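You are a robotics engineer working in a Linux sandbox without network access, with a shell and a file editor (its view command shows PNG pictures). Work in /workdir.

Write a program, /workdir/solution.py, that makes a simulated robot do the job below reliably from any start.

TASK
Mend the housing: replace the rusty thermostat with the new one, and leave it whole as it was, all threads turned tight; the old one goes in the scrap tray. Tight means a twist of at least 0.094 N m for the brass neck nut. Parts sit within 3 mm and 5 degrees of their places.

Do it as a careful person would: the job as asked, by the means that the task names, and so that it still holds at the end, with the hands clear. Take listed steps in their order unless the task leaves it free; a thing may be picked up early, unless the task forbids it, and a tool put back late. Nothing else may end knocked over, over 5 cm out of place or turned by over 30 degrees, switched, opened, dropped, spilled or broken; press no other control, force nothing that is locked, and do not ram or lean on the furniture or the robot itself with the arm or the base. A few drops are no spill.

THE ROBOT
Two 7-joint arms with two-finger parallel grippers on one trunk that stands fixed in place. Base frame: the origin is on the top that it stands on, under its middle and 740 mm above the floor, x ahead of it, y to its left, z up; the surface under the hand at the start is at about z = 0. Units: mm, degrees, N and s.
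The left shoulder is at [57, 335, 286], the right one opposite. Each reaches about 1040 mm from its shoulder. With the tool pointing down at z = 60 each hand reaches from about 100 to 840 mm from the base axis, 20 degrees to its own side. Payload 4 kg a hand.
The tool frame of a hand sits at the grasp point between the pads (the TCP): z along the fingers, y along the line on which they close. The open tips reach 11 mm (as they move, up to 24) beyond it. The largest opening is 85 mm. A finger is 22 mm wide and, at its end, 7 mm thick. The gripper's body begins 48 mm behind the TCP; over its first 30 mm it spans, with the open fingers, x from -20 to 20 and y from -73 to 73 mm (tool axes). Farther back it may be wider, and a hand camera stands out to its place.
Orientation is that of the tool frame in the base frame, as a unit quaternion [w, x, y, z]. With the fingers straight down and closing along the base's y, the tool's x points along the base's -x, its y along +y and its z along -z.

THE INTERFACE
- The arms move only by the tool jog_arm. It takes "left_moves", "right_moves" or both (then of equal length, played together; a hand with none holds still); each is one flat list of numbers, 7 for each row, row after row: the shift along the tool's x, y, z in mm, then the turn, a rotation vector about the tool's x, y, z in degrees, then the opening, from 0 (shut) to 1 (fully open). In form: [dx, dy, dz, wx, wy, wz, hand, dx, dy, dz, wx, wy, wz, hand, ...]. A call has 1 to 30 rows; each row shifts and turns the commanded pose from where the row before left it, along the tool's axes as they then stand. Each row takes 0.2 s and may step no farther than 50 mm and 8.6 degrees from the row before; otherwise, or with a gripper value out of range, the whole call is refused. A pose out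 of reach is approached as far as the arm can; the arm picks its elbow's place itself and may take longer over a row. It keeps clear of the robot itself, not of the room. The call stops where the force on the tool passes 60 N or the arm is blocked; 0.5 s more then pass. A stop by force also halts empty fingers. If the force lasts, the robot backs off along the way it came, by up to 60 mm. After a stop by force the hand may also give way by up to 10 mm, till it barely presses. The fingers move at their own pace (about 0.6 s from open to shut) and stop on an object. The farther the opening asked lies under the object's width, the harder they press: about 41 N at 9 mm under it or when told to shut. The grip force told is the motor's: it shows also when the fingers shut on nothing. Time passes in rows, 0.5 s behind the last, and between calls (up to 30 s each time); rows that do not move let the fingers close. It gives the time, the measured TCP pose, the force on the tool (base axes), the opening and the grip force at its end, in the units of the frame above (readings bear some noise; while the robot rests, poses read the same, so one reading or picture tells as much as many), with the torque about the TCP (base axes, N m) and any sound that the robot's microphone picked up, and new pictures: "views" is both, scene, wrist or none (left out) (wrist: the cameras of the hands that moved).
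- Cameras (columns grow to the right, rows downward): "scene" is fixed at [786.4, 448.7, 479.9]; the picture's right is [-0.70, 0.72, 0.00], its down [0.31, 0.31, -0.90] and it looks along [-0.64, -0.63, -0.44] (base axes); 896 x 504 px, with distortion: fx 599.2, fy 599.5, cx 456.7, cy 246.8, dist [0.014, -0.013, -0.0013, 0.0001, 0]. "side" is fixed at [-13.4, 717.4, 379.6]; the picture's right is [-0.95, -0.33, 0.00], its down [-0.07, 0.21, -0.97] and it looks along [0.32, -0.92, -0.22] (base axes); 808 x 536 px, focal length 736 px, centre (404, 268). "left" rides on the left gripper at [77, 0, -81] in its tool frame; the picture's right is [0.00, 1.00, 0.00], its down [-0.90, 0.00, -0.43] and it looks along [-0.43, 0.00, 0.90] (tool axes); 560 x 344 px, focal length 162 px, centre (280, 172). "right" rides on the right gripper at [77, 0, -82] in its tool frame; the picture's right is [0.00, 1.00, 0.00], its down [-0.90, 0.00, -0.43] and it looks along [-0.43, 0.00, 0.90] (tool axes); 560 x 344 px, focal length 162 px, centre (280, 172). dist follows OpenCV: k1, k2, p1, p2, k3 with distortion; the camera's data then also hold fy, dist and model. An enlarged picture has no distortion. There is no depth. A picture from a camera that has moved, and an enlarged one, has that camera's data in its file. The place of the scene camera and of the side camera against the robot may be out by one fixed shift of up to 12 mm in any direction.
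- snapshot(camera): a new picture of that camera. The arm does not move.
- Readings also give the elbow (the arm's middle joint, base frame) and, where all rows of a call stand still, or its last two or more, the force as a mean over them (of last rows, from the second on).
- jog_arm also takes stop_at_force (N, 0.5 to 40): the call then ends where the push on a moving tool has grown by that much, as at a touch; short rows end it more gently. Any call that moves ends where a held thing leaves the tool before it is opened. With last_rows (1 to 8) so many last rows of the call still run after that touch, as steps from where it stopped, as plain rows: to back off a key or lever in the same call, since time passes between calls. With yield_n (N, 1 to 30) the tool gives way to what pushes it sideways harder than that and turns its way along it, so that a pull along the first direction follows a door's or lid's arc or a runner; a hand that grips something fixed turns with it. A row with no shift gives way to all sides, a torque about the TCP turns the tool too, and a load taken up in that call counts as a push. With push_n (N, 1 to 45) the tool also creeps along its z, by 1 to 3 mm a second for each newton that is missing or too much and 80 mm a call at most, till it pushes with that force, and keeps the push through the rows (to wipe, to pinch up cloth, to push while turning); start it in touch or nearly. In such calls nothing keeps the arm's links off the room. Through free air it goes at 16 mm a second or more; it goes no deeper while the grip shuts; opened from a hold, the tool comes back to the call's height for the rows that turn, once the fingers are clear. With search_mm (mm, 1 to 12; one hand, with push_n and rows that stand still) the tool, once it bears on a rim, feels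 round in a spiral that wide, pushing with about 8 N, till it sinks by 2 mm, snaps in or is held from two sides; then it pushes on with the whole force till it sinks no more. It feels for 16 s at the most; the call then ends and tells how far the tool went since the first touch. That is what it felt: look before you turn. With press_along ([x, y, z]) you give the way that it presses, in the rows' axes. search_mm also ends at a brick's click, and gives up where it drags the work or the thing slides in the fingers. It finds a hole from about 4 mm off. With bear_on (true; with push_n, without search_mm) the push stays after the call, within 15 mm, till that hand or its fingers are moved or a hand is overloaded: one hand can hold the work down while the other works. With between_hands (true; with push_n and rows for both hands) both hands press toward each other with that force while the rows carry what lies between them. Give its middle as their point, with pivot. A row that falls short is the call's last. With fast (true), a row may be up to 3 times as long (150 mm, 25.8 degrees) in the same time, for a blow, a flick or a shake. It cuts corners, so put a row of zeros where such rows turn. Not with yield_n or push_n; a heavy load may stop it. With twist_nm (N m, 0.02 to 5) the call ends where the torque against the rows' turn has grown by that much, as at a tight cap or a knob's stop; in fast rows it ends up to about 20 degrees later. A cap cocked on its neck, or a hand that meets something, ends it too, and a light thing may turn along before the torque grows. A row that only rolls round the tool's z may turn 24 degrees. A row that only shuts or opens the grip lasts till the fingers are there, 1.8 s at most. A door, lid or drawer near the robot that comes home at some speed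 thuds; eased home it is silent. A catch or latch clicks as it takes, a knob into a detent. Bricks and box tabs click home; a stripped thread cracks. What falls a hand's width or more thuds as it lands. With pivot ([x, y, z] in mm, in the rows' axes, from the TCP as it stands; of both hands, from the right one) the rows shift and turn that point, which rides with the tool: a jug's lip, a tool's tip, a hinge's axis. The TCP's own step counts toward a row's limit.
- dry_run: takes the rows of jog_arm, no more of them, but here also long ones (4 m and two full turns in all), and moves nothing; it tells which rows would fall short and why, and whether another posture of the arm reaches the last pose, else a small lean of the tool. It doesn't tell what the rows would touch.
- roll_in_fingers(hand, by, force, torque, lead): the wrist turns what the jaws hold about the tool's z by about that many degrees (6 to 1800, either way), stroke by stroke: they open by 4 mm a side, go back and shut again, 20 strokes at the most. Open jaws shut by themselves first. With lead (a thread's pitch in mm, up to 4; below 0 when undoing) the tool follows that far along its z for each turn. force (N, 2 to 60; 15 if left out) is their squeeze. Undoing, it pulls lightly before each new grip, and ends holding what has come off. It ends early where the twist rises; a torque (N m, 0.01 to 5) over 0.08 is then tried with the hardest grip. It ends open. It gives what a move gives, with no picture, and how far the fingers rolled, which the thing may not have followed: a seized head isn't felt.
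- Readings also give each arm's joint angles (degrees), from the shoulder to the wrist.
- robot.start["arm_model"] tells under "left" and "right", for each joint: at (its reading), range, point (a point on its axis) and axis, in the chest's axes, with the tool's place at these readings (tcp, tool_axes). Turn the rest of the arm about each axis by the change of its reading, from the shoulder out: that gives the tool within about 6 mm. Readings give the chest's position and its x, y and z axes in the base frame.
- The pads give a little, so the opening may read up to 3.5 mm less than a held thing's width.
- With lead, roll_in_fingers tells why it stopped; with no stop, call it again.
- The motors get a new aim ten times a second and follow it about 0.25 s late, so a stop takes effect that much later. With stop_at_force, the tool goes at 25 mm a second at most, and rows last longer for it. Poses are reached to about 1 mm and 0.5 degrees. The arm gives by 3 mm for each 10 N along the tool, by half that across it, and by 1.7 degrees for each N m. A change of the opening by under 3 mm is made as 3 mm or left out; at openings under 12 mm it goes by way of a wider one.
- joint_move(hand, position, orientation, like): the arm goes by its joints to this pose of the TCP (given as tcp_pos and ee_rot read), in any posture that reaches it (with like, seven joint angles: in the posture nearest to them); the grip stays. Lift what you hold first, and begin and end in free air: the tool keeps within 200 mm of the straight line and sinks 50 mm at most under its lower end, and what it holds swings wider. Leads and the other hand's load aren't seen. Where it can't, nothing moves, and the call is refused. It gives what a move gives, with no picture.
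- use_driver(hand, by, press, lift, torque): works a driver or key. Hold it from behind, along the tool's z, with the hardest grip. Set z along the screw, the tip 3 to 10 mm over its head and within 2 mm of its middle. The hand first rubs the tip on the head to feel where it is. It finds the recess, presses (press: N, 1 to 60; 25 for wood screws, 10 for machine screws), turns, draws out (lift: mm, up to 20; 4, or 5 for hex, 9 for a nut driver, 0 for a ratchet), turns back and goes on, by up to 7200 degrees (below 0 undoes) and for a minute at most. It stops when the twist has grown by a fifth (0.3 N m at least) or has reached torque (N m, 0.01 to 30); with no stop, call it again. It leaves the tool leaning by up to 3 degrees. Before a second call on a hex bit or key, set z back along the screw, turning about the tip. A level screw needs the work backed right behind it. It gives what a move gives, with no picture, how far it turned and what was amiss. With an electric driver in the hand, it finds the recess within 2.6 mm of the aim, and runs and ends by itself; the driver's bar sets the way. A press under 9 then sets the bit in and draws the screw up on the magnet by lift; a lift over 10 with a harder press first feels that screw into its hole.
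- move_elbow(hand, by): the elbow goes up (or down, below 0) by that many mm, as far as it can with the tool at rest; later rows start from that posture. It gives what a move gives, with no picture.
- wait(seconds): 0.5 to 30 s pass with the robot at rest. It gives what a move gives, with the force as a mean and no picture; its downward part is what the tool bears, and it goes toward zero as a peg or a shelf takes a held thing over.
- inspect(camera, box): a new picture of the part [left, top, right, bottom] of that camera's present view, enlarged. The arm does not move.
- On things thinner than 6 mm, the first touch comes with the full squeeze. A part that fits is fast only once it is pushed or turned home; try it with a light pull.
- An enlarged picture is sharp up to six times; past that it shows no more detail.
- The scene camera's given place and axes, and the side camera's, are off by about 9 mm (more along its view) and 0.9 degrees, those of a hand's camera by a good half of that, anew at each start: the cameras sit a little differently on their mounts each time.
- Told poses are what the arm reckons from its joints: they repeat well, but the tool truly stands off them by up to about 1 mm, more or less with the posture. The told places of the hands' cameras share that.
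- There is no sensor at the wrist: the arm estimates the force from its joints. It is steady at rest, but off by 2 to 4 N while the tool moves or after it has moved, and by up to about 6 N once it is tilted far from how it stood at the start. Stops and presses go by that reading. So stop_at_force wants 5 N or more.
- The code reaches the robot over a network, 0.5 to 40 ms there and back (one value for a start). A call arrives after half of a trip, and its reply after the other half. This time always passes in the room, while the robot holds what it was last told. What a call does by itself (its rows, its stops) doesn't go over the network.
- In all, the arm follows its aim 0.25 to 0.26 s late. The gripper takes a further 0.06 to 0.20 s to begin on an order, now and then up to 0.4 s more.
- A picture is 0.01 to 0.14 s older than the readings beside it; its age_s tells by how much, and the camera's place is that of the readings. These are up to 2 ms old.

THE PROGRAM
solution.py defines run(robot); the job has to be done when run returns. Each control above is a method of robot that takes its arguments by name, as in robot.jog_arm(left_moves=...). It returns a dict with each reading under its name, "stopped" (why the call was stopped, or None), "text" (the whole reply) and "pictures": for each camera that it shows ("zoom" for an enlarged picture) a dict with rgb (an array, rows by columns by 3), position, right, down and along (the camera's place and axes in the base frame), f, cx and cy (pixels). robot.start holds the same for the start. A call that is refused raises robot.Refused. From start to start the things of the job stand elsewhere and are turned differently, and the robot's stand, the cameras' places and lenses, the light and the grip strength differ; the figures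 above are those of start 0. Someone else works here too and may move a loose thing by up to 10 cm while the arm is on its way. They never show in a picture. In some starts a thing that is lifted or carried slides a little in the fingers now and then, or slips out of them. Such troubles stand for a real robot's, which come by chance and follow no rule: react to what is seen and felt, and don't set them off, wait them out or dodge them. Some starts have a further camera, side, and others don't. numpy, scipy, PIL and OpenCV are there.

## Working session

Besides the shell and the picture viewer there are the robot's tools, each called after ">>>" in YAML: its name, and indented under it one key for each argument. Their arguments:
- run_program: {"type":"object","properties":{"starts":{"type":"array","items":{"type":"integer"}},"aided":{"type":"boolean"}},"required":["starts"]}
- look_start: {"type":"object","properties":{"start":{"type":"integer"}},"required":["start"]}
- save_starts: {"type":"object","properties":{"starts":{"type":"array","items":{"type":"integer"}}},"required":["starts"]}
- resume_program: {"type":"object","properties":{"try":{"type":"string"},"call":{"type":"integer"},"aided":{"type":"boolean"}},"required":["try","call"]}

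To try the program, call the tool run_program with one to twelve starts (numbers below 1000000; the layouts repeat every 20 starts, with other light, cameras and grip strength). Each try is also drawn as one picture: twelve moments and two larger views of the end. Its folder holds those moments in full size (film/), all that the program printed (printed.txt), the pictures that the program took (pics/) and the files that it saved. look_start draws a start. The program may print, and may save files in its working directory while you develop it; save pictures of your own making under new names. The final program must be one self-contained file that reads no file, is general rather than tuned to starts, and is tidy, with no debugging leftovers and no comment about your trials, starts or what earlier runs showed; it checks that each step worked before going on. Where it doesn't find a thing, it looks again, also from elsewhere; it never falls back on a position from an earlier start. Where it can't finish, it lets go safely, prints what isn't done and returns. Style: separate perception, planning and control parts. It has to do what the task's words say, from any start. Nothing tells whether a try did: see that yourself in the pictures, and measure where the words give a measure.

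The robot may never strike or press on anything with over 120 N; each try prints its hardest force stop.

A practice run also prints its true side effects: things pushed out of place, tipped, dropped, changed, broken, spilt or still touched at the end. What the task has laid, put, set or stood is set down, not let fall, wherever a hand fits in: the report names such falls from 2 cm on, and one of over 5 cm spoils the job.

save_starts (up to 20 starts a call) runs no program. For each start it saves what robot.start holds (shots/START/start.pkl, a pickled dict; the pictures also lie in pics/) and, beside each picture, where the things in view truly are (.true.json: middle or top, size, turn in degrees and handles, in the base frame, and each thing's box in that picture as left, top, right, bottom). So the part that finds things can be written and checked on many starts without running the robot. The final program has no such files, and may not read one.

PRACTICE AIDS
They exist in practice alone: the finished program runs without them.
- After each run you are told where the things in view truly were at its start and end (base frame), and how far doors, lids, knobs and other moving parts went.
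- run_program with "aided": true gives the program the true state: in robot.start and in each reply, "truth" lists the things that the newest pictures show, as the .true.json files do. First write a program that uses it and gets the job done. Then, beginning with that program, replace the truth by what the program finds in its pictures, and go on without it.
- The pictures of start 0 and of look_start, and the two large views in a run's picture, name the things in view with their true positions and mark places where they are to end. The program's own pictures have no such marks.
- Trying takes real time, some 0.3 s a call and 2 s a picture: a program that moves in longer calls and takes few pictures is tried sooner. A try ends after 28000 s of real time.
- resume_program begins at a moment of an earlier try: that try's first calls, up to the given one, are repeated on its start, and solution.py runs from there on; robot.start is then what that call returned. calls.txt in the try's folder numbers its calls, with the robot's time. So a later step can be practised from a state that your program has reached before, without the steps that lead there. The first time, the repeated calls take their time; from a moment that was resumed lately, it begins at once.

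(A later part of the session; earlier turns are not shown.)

```bash
cd /workdir; mkdir -p dev; cat > dev/common.py <<'EOF'
import pickle,json,glob,numpy as np,cv2
def load(s):
    return pickle.load(open(f'/workdir/shots/{s}/start.pkl','rb'))
def truth(s):
    seen={}
    for f in glob.glob(f'/workdir/shots/{s}/pics/*.true.json'):
        for i in json.load(open(f))['things']:
            if 'centre' in i:
                seen[(i['name'],tuple(i['centre']))]=i
    out={}
    for (n,c),i in seen.items(): out.setdefault(n,[]).append(i)
    return out
EOF
python3 -c "
import sys; sys.path.insert(0,'dev')
from common import *
for s in range(20):
    d=load(s); t=truth(s)
    g=lambda n:[(i['centre'],i['yaw'],i['tilt']) for i in t.get(n,[])]
    print(s, list(d['pictures']), 'board',g('thermostat job board'),'hous',g('water housing'),'new',g('new thermostat'),'leaf',g('thermostat leaflet'), 'tray', g('scrap tray'), [n for n in t if n not in ('thermostat job board','water housing','new thermostat','thermostat leaflet','scrap tray','outlet neck','brass neck nut')])
ims=[]
for s in range(20):
    d=load(s)
    im=cv2.resize(d['pictures']['scene']['rgb'],(448,252),interpolation=cv2.INTER_AREA).copy()
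    cv2.putText(im,str(s),(5,25),0,0.9,(255,255,0),2)
    ims.append(im)
M=np.vstack([np.hstack(ims[i*4:i*4+4]) for i in range(5)])
cv2.imwrite('dev/scenes.png',M[...,::-1])
for c in ('left','right'):
  ims=[]
  for s in range(20):
    d=load(s)
    im=cv2.resize(d['pictures'][c]['rgb'],(448,275),interpolation=cv2.INTER_AREA).copy()
    cv2.putText(im,str(s),(5,25),0,0.9,(255,255,0),2)
    ims.append(im)
  M=np.vstack([np.hstack(ims[i*4:i*4+4]) for i in range(5)])
  cv2.imwrite(f'dev/{c}s.png',M[...,::-1])
"
```

```text
0 ['scene', 'right', 'left', 'side'] board [([290.0, 20.0, 20.0], -90.0, 0)] hous [([217.0, 20.0, 49.0], -90.0, 0)] new [([397.0, 87.0, 35.0], -8.0, 0)] leaf [([550.0, 20.0, 133.0], -90.0, 0)] tray [([340.0, -185.0, 26.0], -90.0, 0)] []
1 ['scene', 'right', 'left', 'side'] board [([290.0, 20.0, 20.0], -90.0, 0)] hous [([217.0, 20.0, 49.0], -90.0, 0)] new [([398.0, 166.0, 35.0], -132.0, 0)] leaf [([554.0, 10.0, 133.0], -90.0, 0)] tray [([340.0, -185.0, 26.0], -90.0, 0)] []
2 ['scene', 'right', 'left', 'side'] board [([340.0, 20.0, 20.0], -90.0, 0)] hous [([267.0, 20.0, 49.0], -90.0, 0)] new [([395.0, 79.0, 35.0], 177.0, 0)] leaf [([600.0, 20.0, 133.0], -90.0, 0)] tray [([390.0, -185.0, 26.0], -90.0, 0)] []
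3 ['scene', 'right', 'left', 'side'] board [([290.0, 20.0, 20.0], -90.0, 0)] hous [([217.0, 20.0, 49.0], -90.0, 0)] new [([391.0, 167.0, 35.0], -152.0, 0)] leaf [([550.0, 20.0, 133.0], -90.0, 0)] tray [([340.0, -185.0, 26.0], -90.0, 0)] []
4 ['scene', 'right', 'left', 'side'] board [([290.0, 20.0, 20.0], -90.0, 0)] hous [([217.0, 20.0, 49.0], -90.0, 0)] new [([351.0, 294.0, 35.0], 136.0, 0)] leaf [([550.0, 20.0, 133.0], -90.0, 0)] tray [([340.0, -185.0, 26.0], -90.0, 0)] []
5 ['scene', 'right', 'left', 'side'] board [([530.0, 40.0, 20.0], 0.0, 0)] hous [([530.0, -33.0, 49.0], 0.0, 0)] new [([457.0, 110.0, 35.0], 35.0, 0)] leaf [([493.0, 306.0, 133.0], 0.0, 0)] tray [] []
6 ['scene', 'right', 'left', 'side'] board [([340.0, 20.0, 20.0], -90.0, 0)] hous [([267.0, 20.0, 49.0], -90.0, 0)] new [([415.0, 263.0, 36.0], -56.0, 7)] leaf [([600.0, 20.0, 133.0], -90.0, 0)] tray [([390.0, -185.0, 26.0], -90.0, 0)] []
7 ['scene', 'right', 'left', 'side'] board [([290.0, 20.0, 20.0], -90.0, 0)] hous [([217.0, 20.0, 49.0], -90.0, 0)] new [([352.0, 138.0, 35.0], -127.0, 0)] leaf [([550.0, 20.0, 133.0], -90.0, 0)] tray [([340.0, -185.0, 26.0], -90.0, 0)] []
8 ['scene', 'right', 'left', 'side'] board [([290.0, 20.0, 20.0], -90.0, 0)] hous [([217.0, 20.0, 49.0], -90.0, 0)] new [([379.0, 122.0, 35.0], -115.0, 0)] leaf [([553.0, -34.0, 133.0], -90.0, 0)] tray [([340.0, -185.0, 26.0], -90.0, 0)] []
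9 ['scene', 'right', 'left', 'side'] board [([530.0, 40.0, 20.0], 0.0, 0)] hous [([530.0, -33.0, 49.0], 0.0, 0)] new [([262.0, 58.0, 35.0], -147.0, 0)] leaf [([530.0, 300.0, 133.0], 0.0, 0)] tray [] []
10 ['scene', 'right', 'left', 'side'] board [([430.0, 40.0, 20.0], 0.0, 0)] hous [([430.0, -33.0, 49.0], 0.0, 0)] new [([405.0, 117.0, 35.0], 72.0, 0)] leaf [([430.0, 300.0, 133.0], 0.0, 0)] tray [([635.0, 90.0, 26.0], 0.0, 0)] []
11 ['scene', 'right', 'left', 'side'] board [([290.0, 20.0, 20.0], -90.0, 0)] hous [([217.0, 20.0, 49.0], -90.0, 0)] new [([397.0, 285.0, 35.0], -162.0, 0)] leaf [([550.0, 20.0, 133.0], -90.0, 0)] tray [([340.0, -185.0, 26.0], -90.0, 0)] []
12 ['scene', 'right', 'left', 'side'] board [([290.0, 20.0, 20.0], -90.0, 0)] hous [([217.0, 20.0, 49.0], -90.0, 0)] new [([415.0, 298.0, 35.0], 102.0, 0)] leaf [([550.0, 20.0, 133.0], -90.0, 0)] tray [([340.0, -185.0, 26.0], -90.0, 0)] []
13 ['scene', 'right', 'left', 'side'] board [([290.0, 20.0, 20.0], -90.0, 0)] hous [([217.0, 20.0, 49.0], -90.0, 0)] new [([346.0, 51.0, 35.0], 98.0, 0)] leaf [([555.0, 18.0, 133.0], -89.0, 0)] tray [([340.0, -185.0, 26.0], -90.0, 0)] []
14 ['scene', 'right', 'left', 'side'] board [([430.0, 40.0, 20.0], 0.0, 0)] hous [([430.0, -33.0, 49.0], 0.0, 0)] new [([433.0, 94.0, 35.0], 154.0, 0)] leaf [([430.0, 300.0, 133.0], 0.0, 0)] tray [] []
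15 ['scene', 'right', 'left', 'side'] board [([290.0, 20.0, 20.0], -90.0, 0)] hous [([217.0, 20.0, 49.0], -90.0, 0)] new [([436.0, 287.0, 35.0], 103.0, 0)] leaf [([550.0, 20.0, 133.0], -90.0, 0)] tray [([340.0, -185.0, 26.0], -90.0, 0)] []
16 ['scene', 'right', 'left', 'side'] board [([340.0, 20.0, 20.0], -90.0, 0)] hous [([267.0, 20.0, 49.0], -90.0, 0)] new [([390.0, 266.0, 36.0], 171.0, 6)] leaf [([600.0, 20.0, 133.0], -90.0, 0)] tray [([390.0, -185.0, 26.0], -90.0, 0)] []
17 ['scene', 'right', 'left', 'side'] board [([290.0, 20.0, 20.0], -90.0, 0)] hous [([217.0, 20.0, 49.0], -90.0, 0)] new [([408.0, 222.0, 36.0], -77.0, 7)] leaf [([550.0, 20.0, 133.0], -90.0, 0)] tray [([340.0, -185.0, 26.0], -90.0, 0)] []
18 ['scene', 'right', 'left', 'side'] board [([290.0, 20.0, 20.0], -90.0, 0)] hous [([217.0, 20.0, 49.0], -90.0, 0)] new [([380.0, 72.0, 35.0], -109.0, 0)] leaf [([550.0, 109.0, 133.0], -90.0, 0)] tray [([340.0, -185.0, 26.0], -90.0, 0)] []
19 ['scene', 'right', 'left', 'side'] board [([430.0, 40.0, 20.0], 0.0, 0)] hous [([430.0, -33.0, 49.0], 0.0, 0)] new [([415.0, 89.0, 35.0], 131.0, 0)] leaf [([411.0, 303.0, 133.0], 0.0, 0)] tray [] []
```

View /workdir/dev/scenes.png

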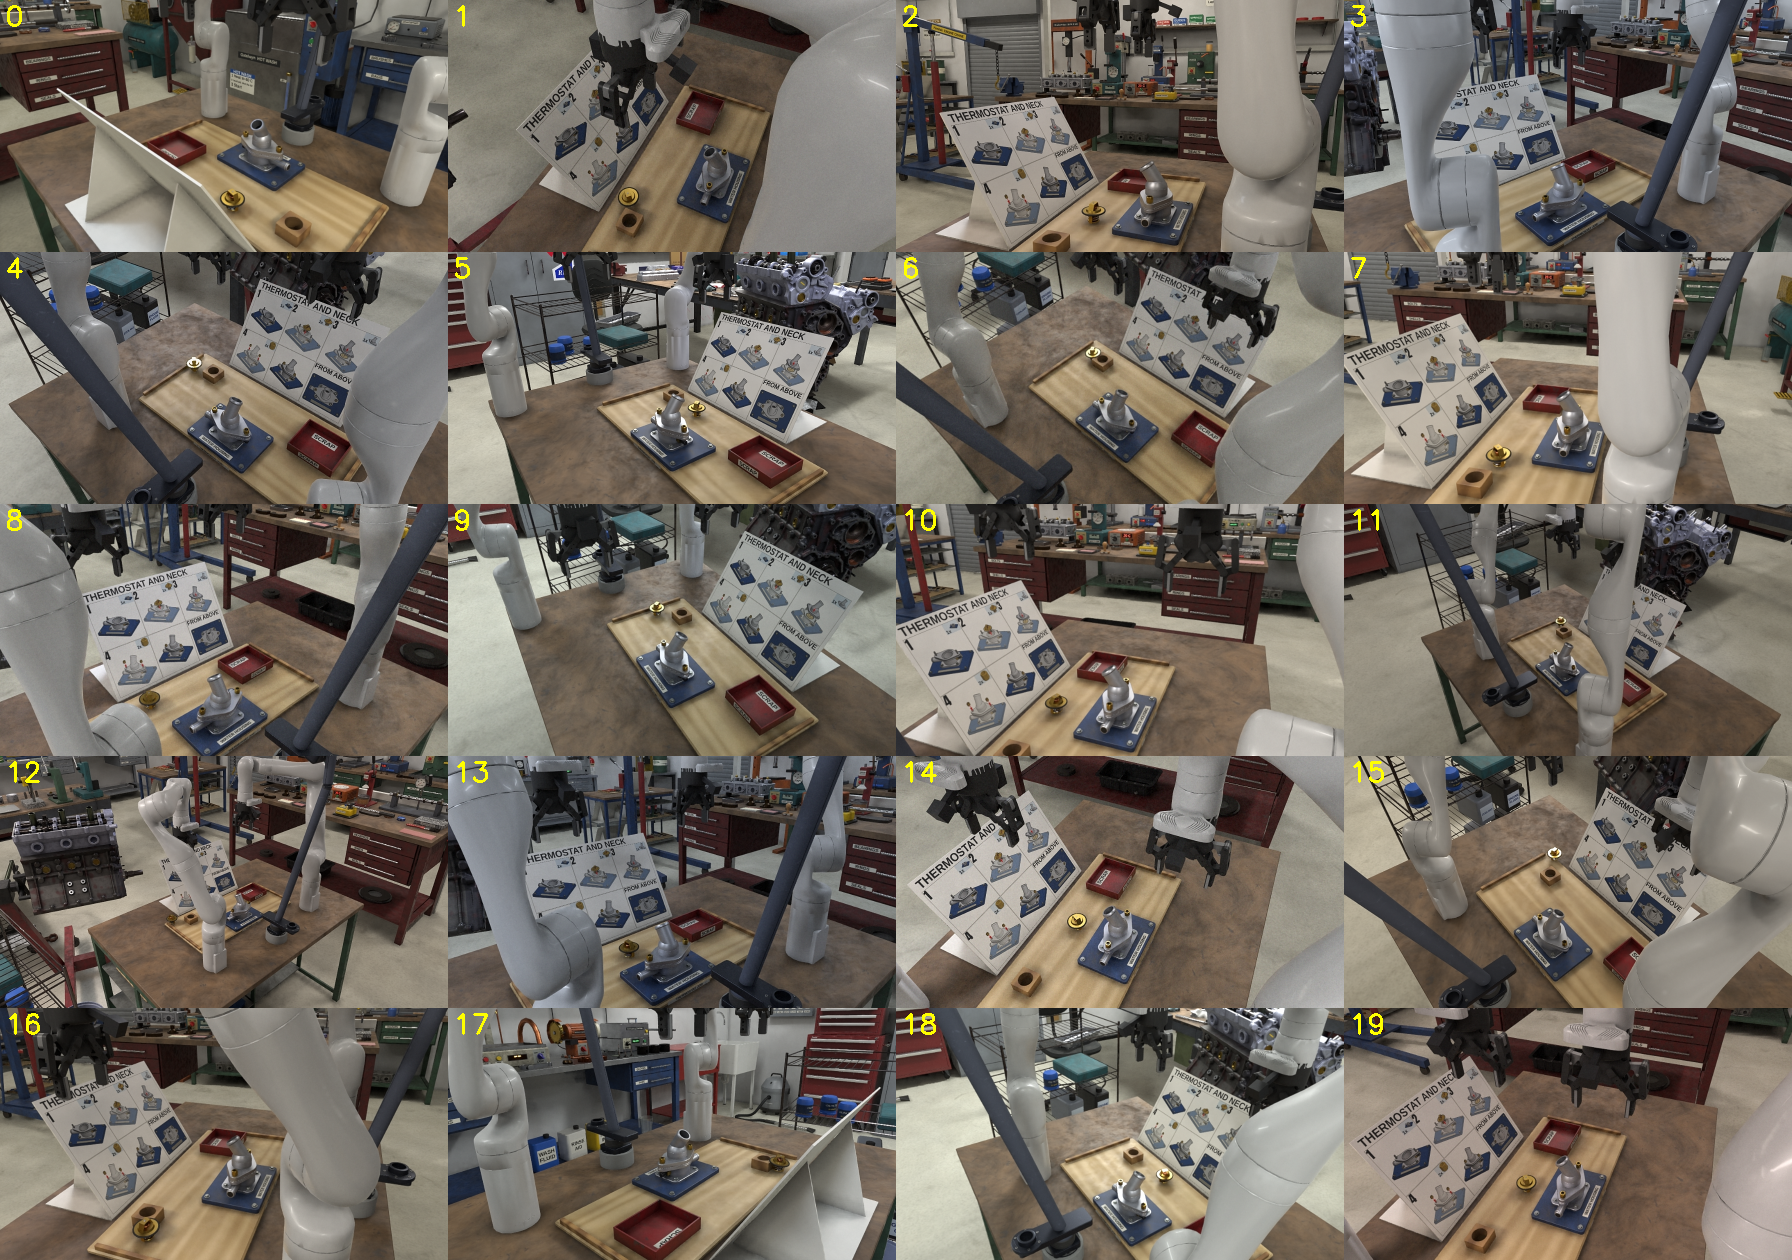

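View /workdir/dev/rights.png

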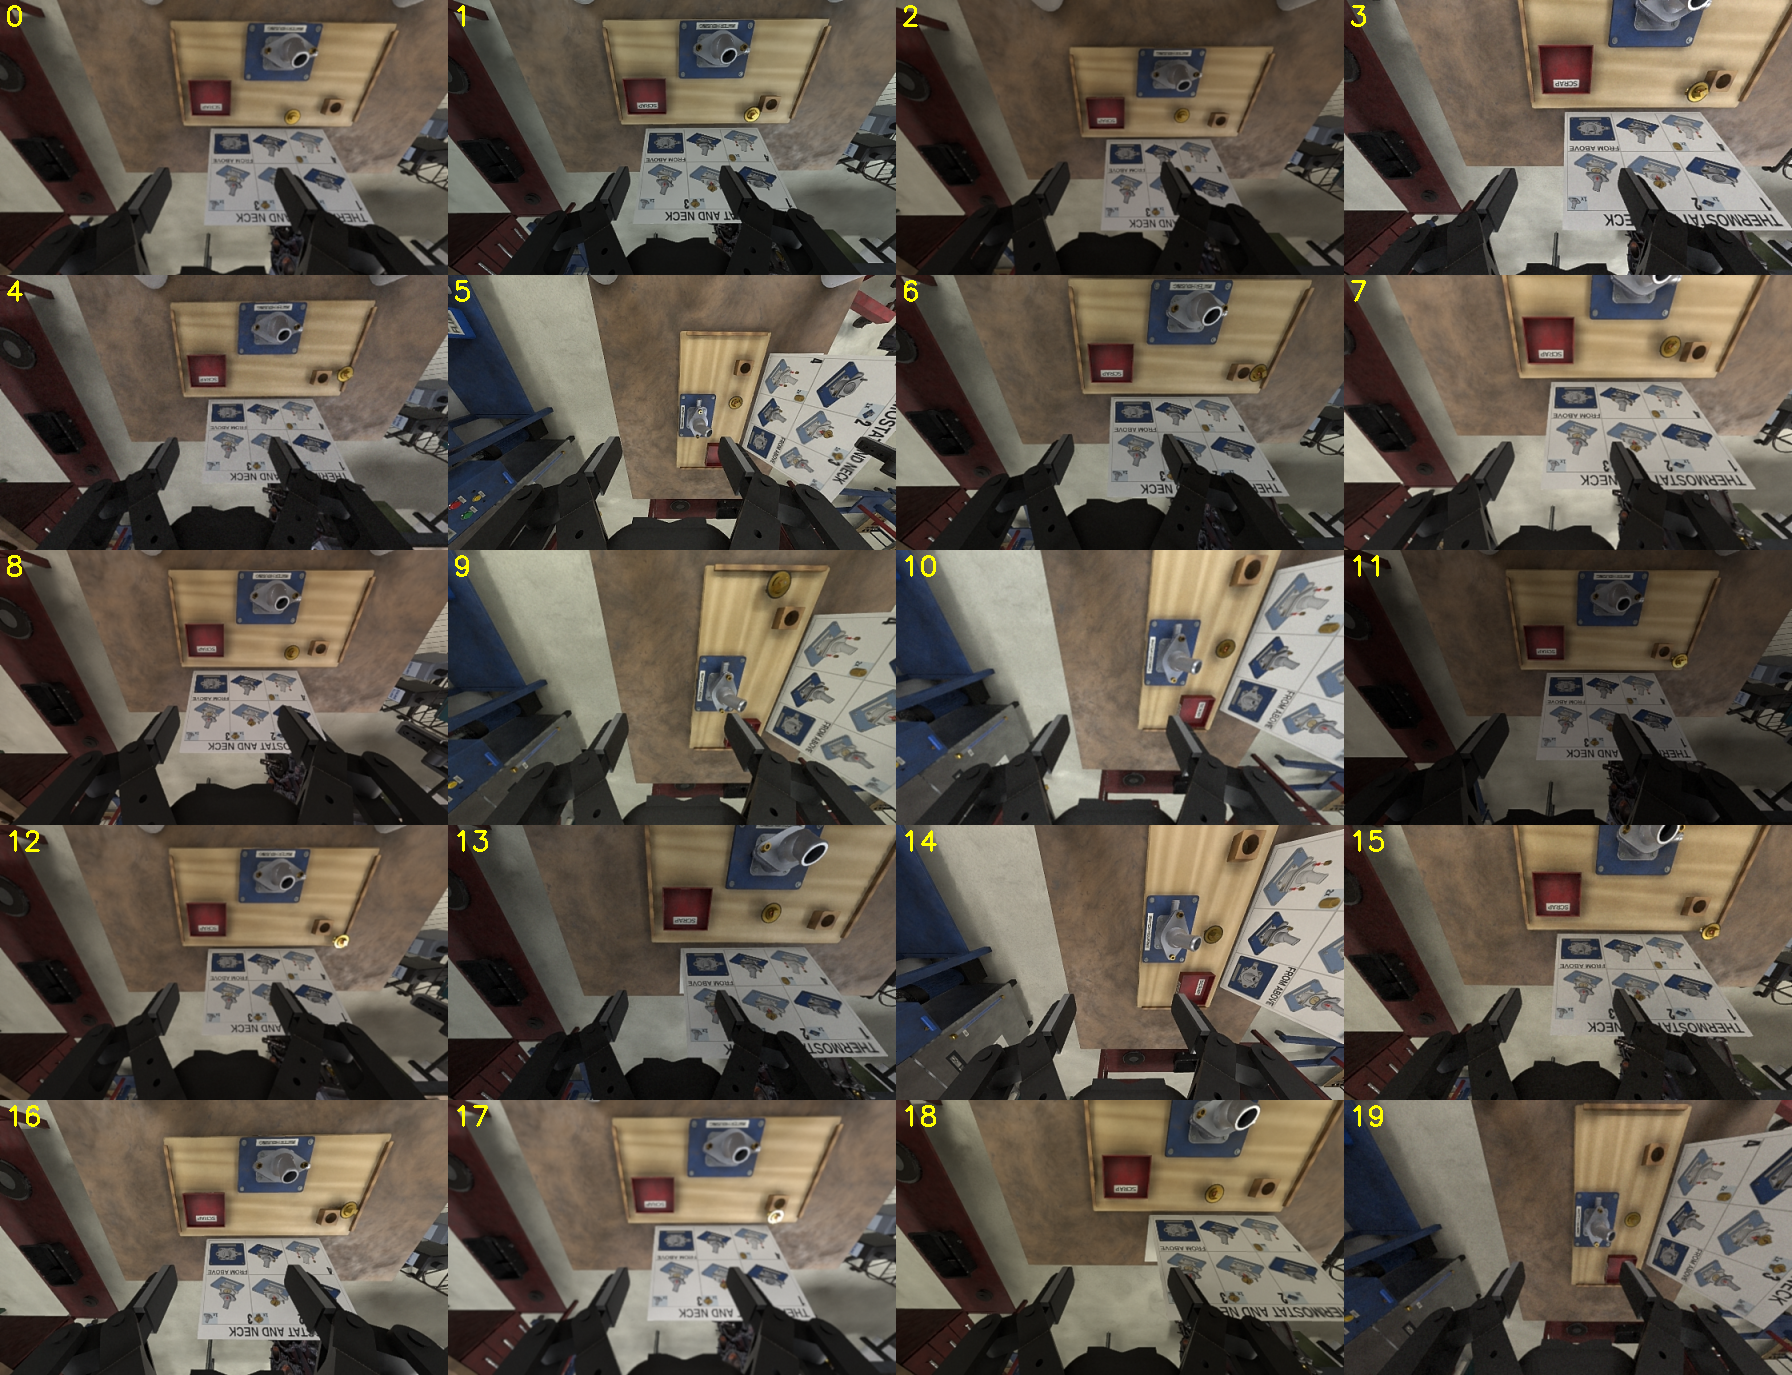

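```bash
cd /workdir; cat > dev/lib.py <<'EOF'
import numpy as np, cv2, pickle, json
from scipy.spatial.transform import Rotation as Rot

def quat_to_R(q):
    return Rot.from_quat([q[1], q[2], q[3], q[0]]).as_matrix()
def R_to_quat(R):
    x, y, z, w = Rot.from_matrix(R).as_quat()
    return [float(w), float(x), float(y), float(z)]
def rz(a): return Rot.from_euler('z', a, degrees=True).as_matrix()
def ry(a): return Rot.from_euler('y', a, degrees=True).as_matrix()
def rx(a): return Rot.from_euler('x', a, degrees=True).as_matrix()
DOWN = np.diag([-1., 1., -1.])
def down(yaw): return rz(yaw) @ DOWN

class Arm:
    def __init__(s, robot, side):
        s.robot, s.side = robot, side
        s.r = robot.start
        s.grip = min(1.0, s.r[side + '_finger_gap'] / 85.)
    @property
    def p(s): return np.array(s.r[s.side + '_tcp_pos'], float)
    @property
    def R(s): return quat_to_R(s.r[s.side + '_ee_rot'])
    @property
    def F(s): return np.array(s.r[s.side + '_ft_force'], float)
    @property
    def gap(s): return s.r[s.side + '_finger_gap']
    def show(s, tag=''):
        r = s.r; k = s.side
        print(tag, 't', r['t'], 'p', r[k + '_tcp_pos'], 'q', r[k + '_ee_rot'], 'F', r[k + '_ft_force'], 'T', r[k + '_torque'], 'gap', r[k + '_finger_gap'], 'gf', r[k + '_finger_force'], 'j', r[k + '_joint angles'], 'stop', r['stopped'], 'snd', r.get('sound'))
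    def jog(s, rows, **kw):
        flat = [float(v) for row in rows for v in row]
        s.r = s.robot.jog_arm(**{s.side + '_moves': flat}, **kw)
        return s.r
    def rows_to(s, p, R, grip, step=45., turn=8.):
        p0, R0 = s.p, s.R
        rv = Rot.from_matrix(R0.T @ R).as_rotvec(degrees=True)
        n = int(max(1, np.ceil(np.linalg.norm(p - p0) / step), np.ceil(np.linalg.norm(rv) / turn)))
        rows = []; Rc = R0
        for i in range(n):
            rows.append([*(Rc.T @ (p - p0) / n), *(rv / n), grip])
            Rc = Rc @ Rot.from_rotvec(rv / n, degrees=True).as_matrix()
        return rows
    def move(s, p=None, R=None, grip=None, step=45., turn=8., **kw):
        p = s.p if p is None else np.array(p, float)
        R = s.R if R is None else R
        if grip is not None: s.grip = grip
        rows = s.rows_to(p, R, s.grip, step, turn)
        while rows:
            s.jog(rows[:30], **kw); rows = rows[30:]
            if s.r['stopped']: break
        return s.r
    def hand(s, g, n=1):
        s.grip = g
        return s.jog([[0, 0, 0, 0, 0, 0, g]] * n)
    def snap(s, name=None):
        r = s.robot.snapshot(camera=s.side)
        pic = r['pictures'][s.side]
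        if name: save(name, pic, s)
        return pic
    def zoom(s, box, name=None):
        r = s.robot.inspect(camera=s.side, box=[int(v) for v in box])
        pic = r['pictures']['zoom']
        if name: save(name, pic, s)
        return pic
def save(name, pic, arm=None):
    d = dict(pic)
    if arm is not None: d['tcp'] = arm.p; d['R'] = arm.R; d['gap'] = arm.gap
    pickle.dump(d, open(name + '.pkl', 'wb'))
    cv2.imwrite(name + '.png', np.ascontiguousarray(pic['rgb'][..., ::-1]))
def project(pic, P):
    d = np.asarray(P, float) - pic['position']
    z = d @ pic['along']
    return np.stack([pic['cx'] + pic['f'] * (d @ pic['right']) / z, pic['cy'] + pic['f'] * (d @ pic['down']) / z], -1)
def box_at(pic, P, hw, hh=None):
    u, v = project(pic, P); hh = hh or hw * 344 / 560
    return [max(0, u - hw), max(0, v - hh), min(560, u + hw), min(344, v + hh)]
EOF
cat > dev/e1.py <<'EOF'
def run(robot):
    R = Arm(robot, 'right'); L = Arm(robot, 'left')
    print(json.dumps(robot.start.get('truth')))
    r = robot.inspect(camera='side', box=[0, 170, 320, 520]); save('leaf_side', r['pictures']['zoom'])
    L.move([400, 330, 380]); L.show('L')
    R.move([300, 20, 260], down(0)); R.show('R')
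    pic = R.snap('top'); 
    R.zoom(box_at(pic, [217, 20, 80], 100), 'topz')
    R.zoom(box_at(pic, [397, 87, 40], 46), 'newz')
    R.move([260, 20, 200], down(0)); R.show('R')
    pic = R.snap('top2'); 
    R.zoom(box_at(pic, [217, -35, 80], 46), 'nutz')
    R.zoom(box_at(pic, [217, 20, 80], 120), 'top2z')
    R.move([300, 20, 300], down(0) @ ry(-25)); R.show('R')
    R.move([300, 20, 300], down(0) @ ry(25)); R.show('R')
    pic = R.snap('leaf')
    for cam, P in (('scene', [217, 20, 80]), ('scene', [397, 87, 35]), ('side', [397, 87, 35]), ('side', [217, 20, 80])):
        pic = robot.start['pictures'][cam]
        u, v = project(pic, P); w = 75 if P[0] < 300 else 50
        r = robot.inspect(camera=cam, box=[int(u - w), int(v - w * .75), int(u + w), int(v + w * .75)]); save(f'{cam}_{P[0]}', r['pictures']['zoom'])
        print(r['text'])
EOF
cat dev/lib.py dev/e1.py > solution.py
```

```text
(no output)
```

>>> run_program:
  starts: [0]
  aided: true

```text
start 0: the program ran to its end; ended at 9 s after 17 calls; force stops 0; side effects: none; picture: runs/002_start0/film.png
truly, at the start (base frame, mm): new thermostat middle [397.0, 87.0, 35.0], turned -8.0 degrees; outlet neck middle [218.0, 20.0, 107.0], turned -90.0 degrees; brass neck nut middle [217.0, 75.0, 81.0], turned -90.0 degrees; brass neck nut middle [217.0, -35.0, 81.0], turned -90.0 degrees; scrap tray top [340.0, -185.0, 16.0], turned -90.0 degrees; thermostat leaflet middle [550.0, 20.0, 133.0], turned -90.0 degrees; scrap tray middle [340.0, -185.0, 26.0], turned -90.0 degrees; water housing middle [217.0, 20.0, 49.0], turned -90.0 degrees; thermostat job board middle [290.0, 20.0, 20.0], turned -90.0 degrees
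truly, at the end (base frame, mm): new thermostat middle [397.0, 87.0, 35.0], turned -8.0 degrees; outlet neck middle [218.0, 20.0, 107.0], turned -90.0 degrees; brass neck nut middle [217.0, 75.0, 81.0], turned -90.0 degrees; brass neck nut middle [217.0, -35.0, 81.0], turned -90.0 degrees; scrap tray top [340.0, -185.0, 16.0], turned -90.0 degrees; water housing middle [217.0, 20.0, 49.0], turned -90.0 degrees; thermostat job board middle [290.0, 20.0, 20.0], turned -90.0 degrees; thermostat leaflet middle [550.0, 20.0, 133.0], turned -90.0 degrees; scrap tray middle [340.0, -185.0, 26.0], turned -90.0 degrees
[{"name": "new thermostat", "centre": [397.0, 87.0, 35.0], "size": [54.0, 54.0, 46.0], "yaw": -8.0, "tilt": 0, "foot_top_z": [12.0, 58.0]}, {"name": "outlet neck", "centre": [218.0, 20.0, 107.0], "size": [134.0, 75.0, 83.0], "yaw": -90.0, "tilt": 0, "foot_top_z": [65.0, 148.0]}, {"name": "brass neck nut", "centre": [217.0, 75.0, 81.0], "size": [13.0, 15.0, 13.0], "yaw": -90.0, "tilt": 0, "foot_top_z": [75.0, 88.0]}, {"name": "brass neck nut", "centre": [217.0, -35.0, 81.0], "size": [13.0, 15.0, 13.0], "yaw": -90.0, "tilt": 0, "foot_top_z": [75.0, 88.0]}, {"name": "scrap tray", "top": [340.0, -185.0, 16.0], "size": [122.0, 102.0], "yaw": -90.0}, {"name": "thermostat leaflet", "centre": [550.0, 20.0, 133.0], "size": [420.0, 193.0, 265.0], "yaw": -90.0, "tilt": 0, "foot_top_z": [0.0, 265.0]}, {"name": "scrap tray", "centre": [340.0, -185.0, 26.0], "size": [130.0, 110.0, 28.0], "yaw": -90.0, "tilt": 0, "foot_top_z": [12.0, 40.0]}, {"name": "water housing", "centre": [217.0, 20.0, 49.0], "size": [200.0, 140.0, 73.0], "yaw": -90.0, "tilt": 0, "foot_top_z": [12.0, 85.0]}, {"name": "thermostat job board", "centre": [290.0, 20.0, 20.0], "size": [620.0, 300.0, 40.0], "yaw":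 -90.0, "tilt": 0, "foot_top_z": [0.0, 40.0]}]
L t 1.2 p [399.8, 330.1, 380.4] q [0.003, 0.001, 1.0, -0.005] F [0.8, 0.1, 1.2] T [0.24, 0.06, 0.06] gap 85.1 gf 0.1 j [-63.7, 23.0, -90.8, 88.1, 22.7, 91.6, 153.8] stop None snd None
R t 3.5 p [300.1, 19.6, 260.4] q [0.0, 0.0, 1.0, 0.0] F [-1.1, -1.5, -1.8] T [0.19, -0.12, -0.09] gap 85.1 gf 0.1 j [32.6, 21.4, -31.8, 92.4, 11.9, 69.5, 113.2] stop None snd None
R t 4.7 p [259.9, 20.0, 200.1] q [0.0, 0.0, 1.0, -0.001] F [1.2, -0.1, 1.1] T [-0.16, 0.29, -0.1] gap 85.1 gf 0.1 j [36.8, 23.0, -31.8, 102.9, 14.1, 58.2, 105.8] stop None snd None
R t 6.9 p [299.3, 20.3, 298.2] q [0.213, -0.001, 0.977, 0.0] F [0.4, -2.1, 0.0] T [0.02, -0.16, -0.08] gap 85.1 gf 0.1 j [48.4, 12.6, -29.1, 101.1, 33.3, 65.6, 90.0] stop None snd None
R t 8.8 p [300.2, 20.3, 301.4] q [-0.214, -0.001, 0.977, 0.004] F [-0.7, 0.3, 2.1] T [-0.13, 0.14, 0.1] gap 85.1 gf 0.0 j [25.8, 31.9, -30.3, 73.9, -4.6, 92.3, 126.3] stop None snd None
4.52 times; it has an f, cx and cy of its own
6.75 times; it has an f, cx and cy of its own
7.15 times; it has an f, cx and cy of its own
4.74 times; it has an f, cx and cy of its own
```

```bash
cd /workdir; ls runs/002_start0 runs/002_start0/pics; cat runs/002_start0/calls.txt; cd runs/002_start0; python3 -c "
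import cv2,glob
for f in glob.glob('*.png'): print(f, cv2.imread(f).shape)"
```

```text
runs/002_start0:
calls.txt
film
film.png
leaf.pkl
leaf.png
leaf_side.pkl
leaf_side.png
newz.pkl
newz.png
nutz.pkl
nutz.png
pics
printed.txt
scene_217.pkl
scene_217.png
scene_397.pkl
scene_397.png
side_217.pkl
side_217.png
side_397.pkl
side_397.png
solution.py
top.pkl
top.png
top2.pkl
top2.png
top2z.pkl
top2z.png
topz.pkl
topz.png

runs/002_start0/pics:
000_left.json
000_left.png
000_right.json
000_right.png
000_scene.json
000_scene.png
000_side.json
000_side.png
001_zoom.json
001_zoom.png
004_right.json
004_right.png
005_zoom.json
005_zoom.png
006_zoom.json
006_zoom.png
008_right.json
008_right.png
009_zoom.json
009_zoom.png
010_zoom.json
010_zoom.png
014_right.json
014_right.png
015_zoom.json
015_zoom.png
016_zoom.json
016_zoom.png
017_zoom.json
017_zoom.png
018_zoom.json
018_zoom.png
1 0.1 s inspect
2 1.2 s jog_arm
3 3.5 s jog_arm
4 3.6 s snapshot
5 3.6 s inspect
6 3.7 s inspect
7 4.7 s jog_arm
8 4.7 s snapshot
9 4.7 s inspect
10 4.8 s inspect
11 6.9 s jog_arm
12 8.8 s jog_arm
13 8.9 s snapshot
14 8.9 s inspect
15 9.0 s inspect
16 9.1 s inspect
17 9.1 s inspect
scene_217.png (506, 896, 3)
leaf_side.png (536, 808, 3)
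leaf.png (344, 560, 3)
side_397.png (536, 808, 3)
top.png (344, 560, 3)
topz.png (344, 560, 3)
top2.png (344, 560, 3)
scene_397.png (506, 896, 3)
top2z.png (344, 560, 3)
newz.png (344, 560, 3)
nutz.png (344, 560, 3)
side_217.png (536, 808, 3)
film.png (1000, 1280, 3)
```

```bash
cd /workdir; cat > dev/mont.py <<'EOF'
import sys,cv2,numpy as np,os
def mont(files,out,cols=3,w=640):
    ims=[]
    for f in files:
        im=cv2.imread(f) if isinstance(f,str) else f
        h=int(w*344/560)
        s=min(w/im.shape[1],h/im.shape[0])
        im=cv2.resize(im,None,fx=s,fy=s,interpolation=cv2.INTER_AREA if s<1 else cv2.INTER_CUBIC)
        c=np.zeros((h,w,3),np.uint8); c[:im.shape[0],:im.shape[1]]=im[:h,:w]
        if isinstance(f,str): cv2.putText(c,os.path.basename(f)[:-4],(5,18),0,0.55,(0,255,255),1,cv2.LINE_AA)
        ims.append(c)
    while len(ims)%cols: ims.append(np.zeros_like(ims[0]))
    cv2.imwrite(out,np.vstack([np.hstack(ims[i:i+cols]) for i in range(0,len(ims),cols)]))
if __name__=='__main__':
    mont(sys.argv[4:],sys.argv[1],int(sys.argv[2]),int(sys.argv[3]))
EOF
cd runs/002_start0; python3 ../../dev/mont.py /workdir/dev/m.png 3 640 top.png topz.png newz.png top2.png top2z.png nutz.png scene_217.png scene_397.png side_397.png
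```

```text
(no output)
```

View /workdir/dev/m.png

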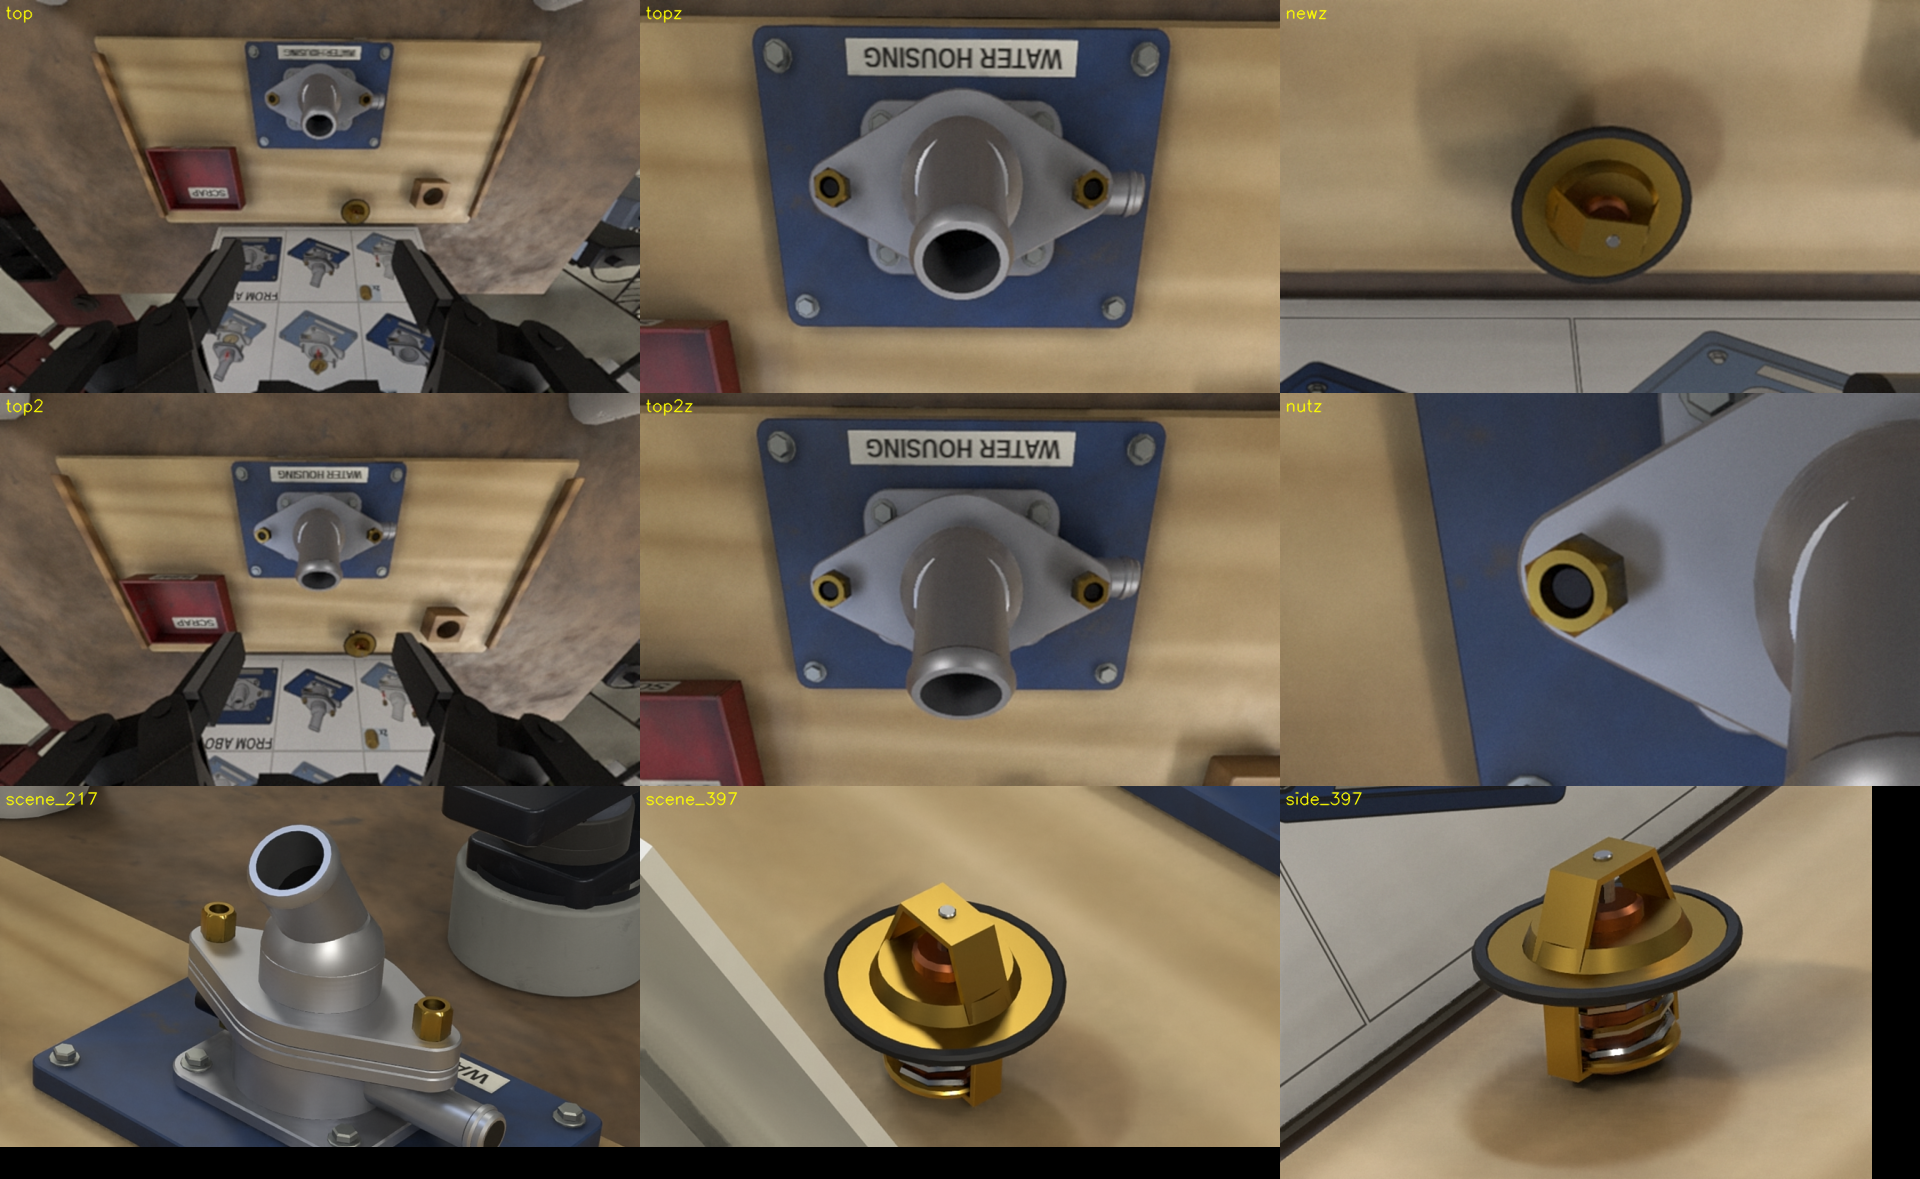

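View /workdir/runs/002_start0/leaf_side.png

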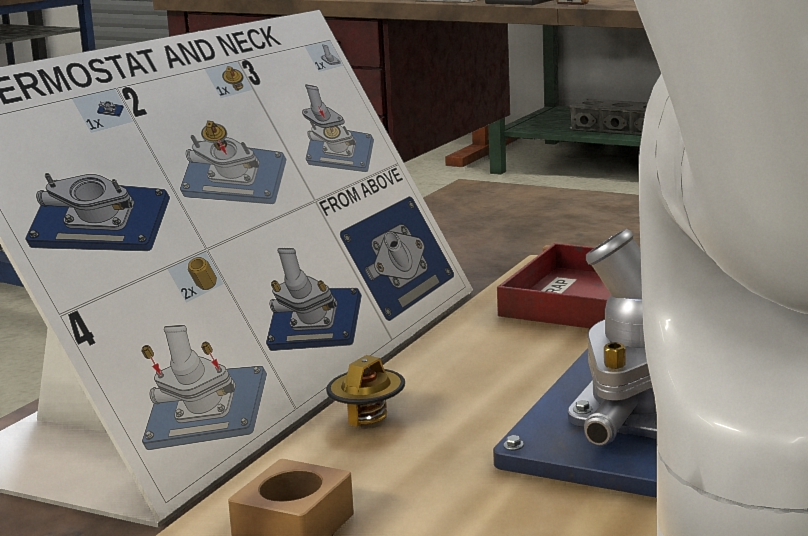

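```bash
cd /workdir; cat >> dev/lib.py <<'EOF'
def settle(A, p, R, n=3, tol=0.15, **kw):
    A.move(p, R, **kw)
    for i in range(n):
        if np.linalg.norm(A.p - p) < tol: break
        A.move(p, R)
def tr(r, name):
    return [(t['centre'], t['yaw'], t['tilt']) for t in r.get('truth', []) if name in t['name'] and 'centre' in t]
def ext(robot, cam, P, w, name):
    pic = robot.start['pictures'][cam]
    u, v = project(pic, P)
    r = robot.inspect(camera=cam, box=[int(u - w), int(v - w * .6), int(u + w), int(v + w * .6)]); save(name, r['pictures']['zoom'])
    return r
EOF
cat > dev/e2.py <<'EOF'
def run(robot):
    R = Arm(robot, 'right'); L = Arm(robot, 'left')
    L.move([400, 330, 380])
    R.move([217, -35, 220], down(-60), grip=0.35); R.show('R')
    settle(R, [217, -35, 130], down(-60)); R.show('above')
    pic = R.snap('a'); R.zoom(box_at(pic, [217, -35, 85], 46), 'az')
    ext(robot, 'scene', [217, -20, 120], 75, 's0')
    settle(R, [217, -35, 101], down(-60), step=10, stop_at_force=8); R.show('down')
    ext(robot, 'scene', [217, -20, 120], 75, 's1')
    R.hand(0.0); R.show('shut')
    pic = R.snap('b'); R.zoom(box_at(pic, [217, -35, 85], 46), 'bz')
    ext(robot, 'scene', [217, -20, 120], 75, 's2')
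    for i in range(3):
        R.r = robot.roll_in_fingers(hand='right', by=-120, force=40, lead=-1.25); print(R.r['text']); print({k:v for k,v in R.r.items() if not k.startswith(('left','right','text','truth'))})
        r = ext(robot, 'scene', [217, -20, 120], 75, f's3_{i}'); print(tr(r, 'nut'))
EOF
cat dev/lib.py dev/e2.py > solution.py
```

```text
(no output)
```

>>> run_program:
  starts: [0]
  aided: true

```text
start 0: the program ran to its end; ended at 79 s after 24 calls; force stops 0; side effects: none; picture: runs/003_start0/film.png
truly, at the start (base frame, mm): new thermostat middle [397.0, 87.0, 35.0], turned -8.0 degrees; outlet neck middle [218.0, 20.0, 107.0], turned -90.0 degrees; brass neck nut middle [217.0, 75.0, 81.0], turned -90.0 degrees; brass neck nut middle [217.0, -35.0, 81.0], turned -90.0 degrees; scrap tray top [340.0, -185.0, 16.0], turned -90.0 degrees; thermostat leaflet middle [550.0, 20.0, 133.0], turned -90.0 degrees; scrap tray middle [340.0, -185.0, 26.0], turned -90.0 degrees; water housing middle [217.0, 20.0, 49.0], turned -90.0 degrees; thermostat job board middle [290.0, 20.0, 20.0], turned -90.0 degrees
truly, at the end (base frame, mm): new thermostat middle [397.0, 87.0, 35.0], turned -8.0 degrees; outlet neck middle [219.0, 21.0, 107.0], turned -89.0 degrees; brass neck nut middle [217.0, 76.0, 81.0], turned -89.0 degrees; brass neck nut middle [218.0, -34.0, 81.0], turned -84.0 degrees; scrap tray top [340.0, -185.0, 16.0], turned -90.0 degrees; water housing middle [217.0, 21.0, 49.0], turned -90.0 degrees; thermostat job board middle [290.0, 20.0, 20.0], turned -90.0 degrees; scrap tray middle [340.0, -185.0, 26.0], turned -90.0 degrees; thermostat leaflet middle [550.0, 20.0, 133.0], turned -90.0 degrees
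 position': [-0.2, 0.1, 285.7], 'chest axes': [[1.0, 0.0, 0.0], [0.0, 1.0, 0.0], [0.0, 0.0, 1.0]], 'fingers rolled': -19.0, 'strokes': 2, 'pictures': {}}
[([217.0, 75.0, 81.0], -90.0, 0), ([217.0, -35.0, 82.0], -71.0, 0)]
t: 36.6
left_tcp_pos: [400.1, 329.6, 380.3]
left_ee_rot: [0.002, 0.0, 1.0, -0.003]
left_ft_force: [2.2, 0.5, 1.4]
left_mean force: [2.18, 0.5, 1.45]
left_torque: [0.12, 0.18, -0.02]
left_finger_gap: 85.1
left_finger_force: 0.0
left_joint angles: [-63.2, 22.9, -90.5, 87.9, 22.8, 91.8, 153.5]
left_elbow: [120.9, 476.9, 675.9]
right_tcp_pos: [221.5, -41.3, 101.4]
right_ee_rot: [-0.052, 0.258, 0.964, 0.031]
right_ft_force: [0.3, -5.7, 0.2]
right_mean force: [0.85, -4.49, 0.27]
right_torque: [0.07, 0.03, -0.11]
right_finger_gap: 19.5
right_finger_force: 0.1
right_joint angles: [37.7, 23.8, -21.2, 125.8, 3.2, 30.4, 90.1]
right_elbow: [195.9, -231.9, 672.0]
chest position: [-0.2, 0.1, 285.7]
chest axes: [[1.0, 0.0, 0.0], [0.0, 1.0, 0.0], [0.0, 0.0, 1.0]]
fingers rolled: -13.0
strokes: 2
stopped: it turns too hard, or the strokes slip, at about 1.54 N m
{'stopped': 'it turns too hard, or the strokes slip, at about 1.54 N m', 't': 36.6, 'chest position': [-0.2, 0.1, 285.7], 'chest axes': [[1.0, 0.0, 0.0], [0.0, 1.0, 0.0], [0.0, 0.0, 1.0]], 'fingers rolled': -13.0, 'strokes': 2, 'pictures': {}}
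[([217.0, 75.0, 81.0], -90.0, 0), ([217.0, -35.0, 82.0], -60.0, 0)]
t: 78.5
left_tcp_pos: [400.1, 329.6, 380.3]
left_ee_rot: [0.002, 0.0, 1.0, -0.003]
left_ft_force: [2.2, 0.3, 2.0]
left_mean force: [2.17, 0.26, 2.02]
left_torque: [0.14, 0.18, 0.0]
left_finger_gap: 85.1
left_finger_force: 0.1
left_joint angles: [-63.2, 23.0, -90.5, 87.9, 22.8, 91.8, 153.5]
left_elbow: [120.9, 476.9, 675.9]
right_tcp_pos: [229.0, -56.4, 103.2]
right_ee_rot: [-0.05, 0.14, 0.988, 0.042]
right_ft_force: [-1.0, -0.3, -0.3]
right_mean force: [-0.85, -0.32, -0.51]
right_torque: [-0.04, -0.05, -0.09]
right_finger_gap: 0.0
right_finger_force: 32.6
right_joint angles: [24.2, 25.3, -34.7, 127.0, 13.4, 30.6, 96.3]
right_elbow: [223.0, -264.1, 667.9]
chest position: [-0.2, 0.1, 285.7]
chest axes: [[1.0, 0.0, 0.0], [0.0, 1.0, 0.0], [0.0, 0.0, 1.0]]
fingers rolled: -21.0
strokes: 1
stopped: the grip shut on nothing
{'stopped': 'the grip shut on nothing', 't': 78.5, 'chest position': [-0.2, 0.1, 285.7], 'chest axes': [[1.0, 0.0, 0.0], [0.0, 1.0, 0.0], [0.0, 0.0, 1.0]], 'fingers rolled': -21.0, 'strokes': 1, 'pictures': {}}
[([217.0, 76.0, 81.0], -89.0, 0), ([218.0, -34.0, 81.0], -84.0, 0)]
```

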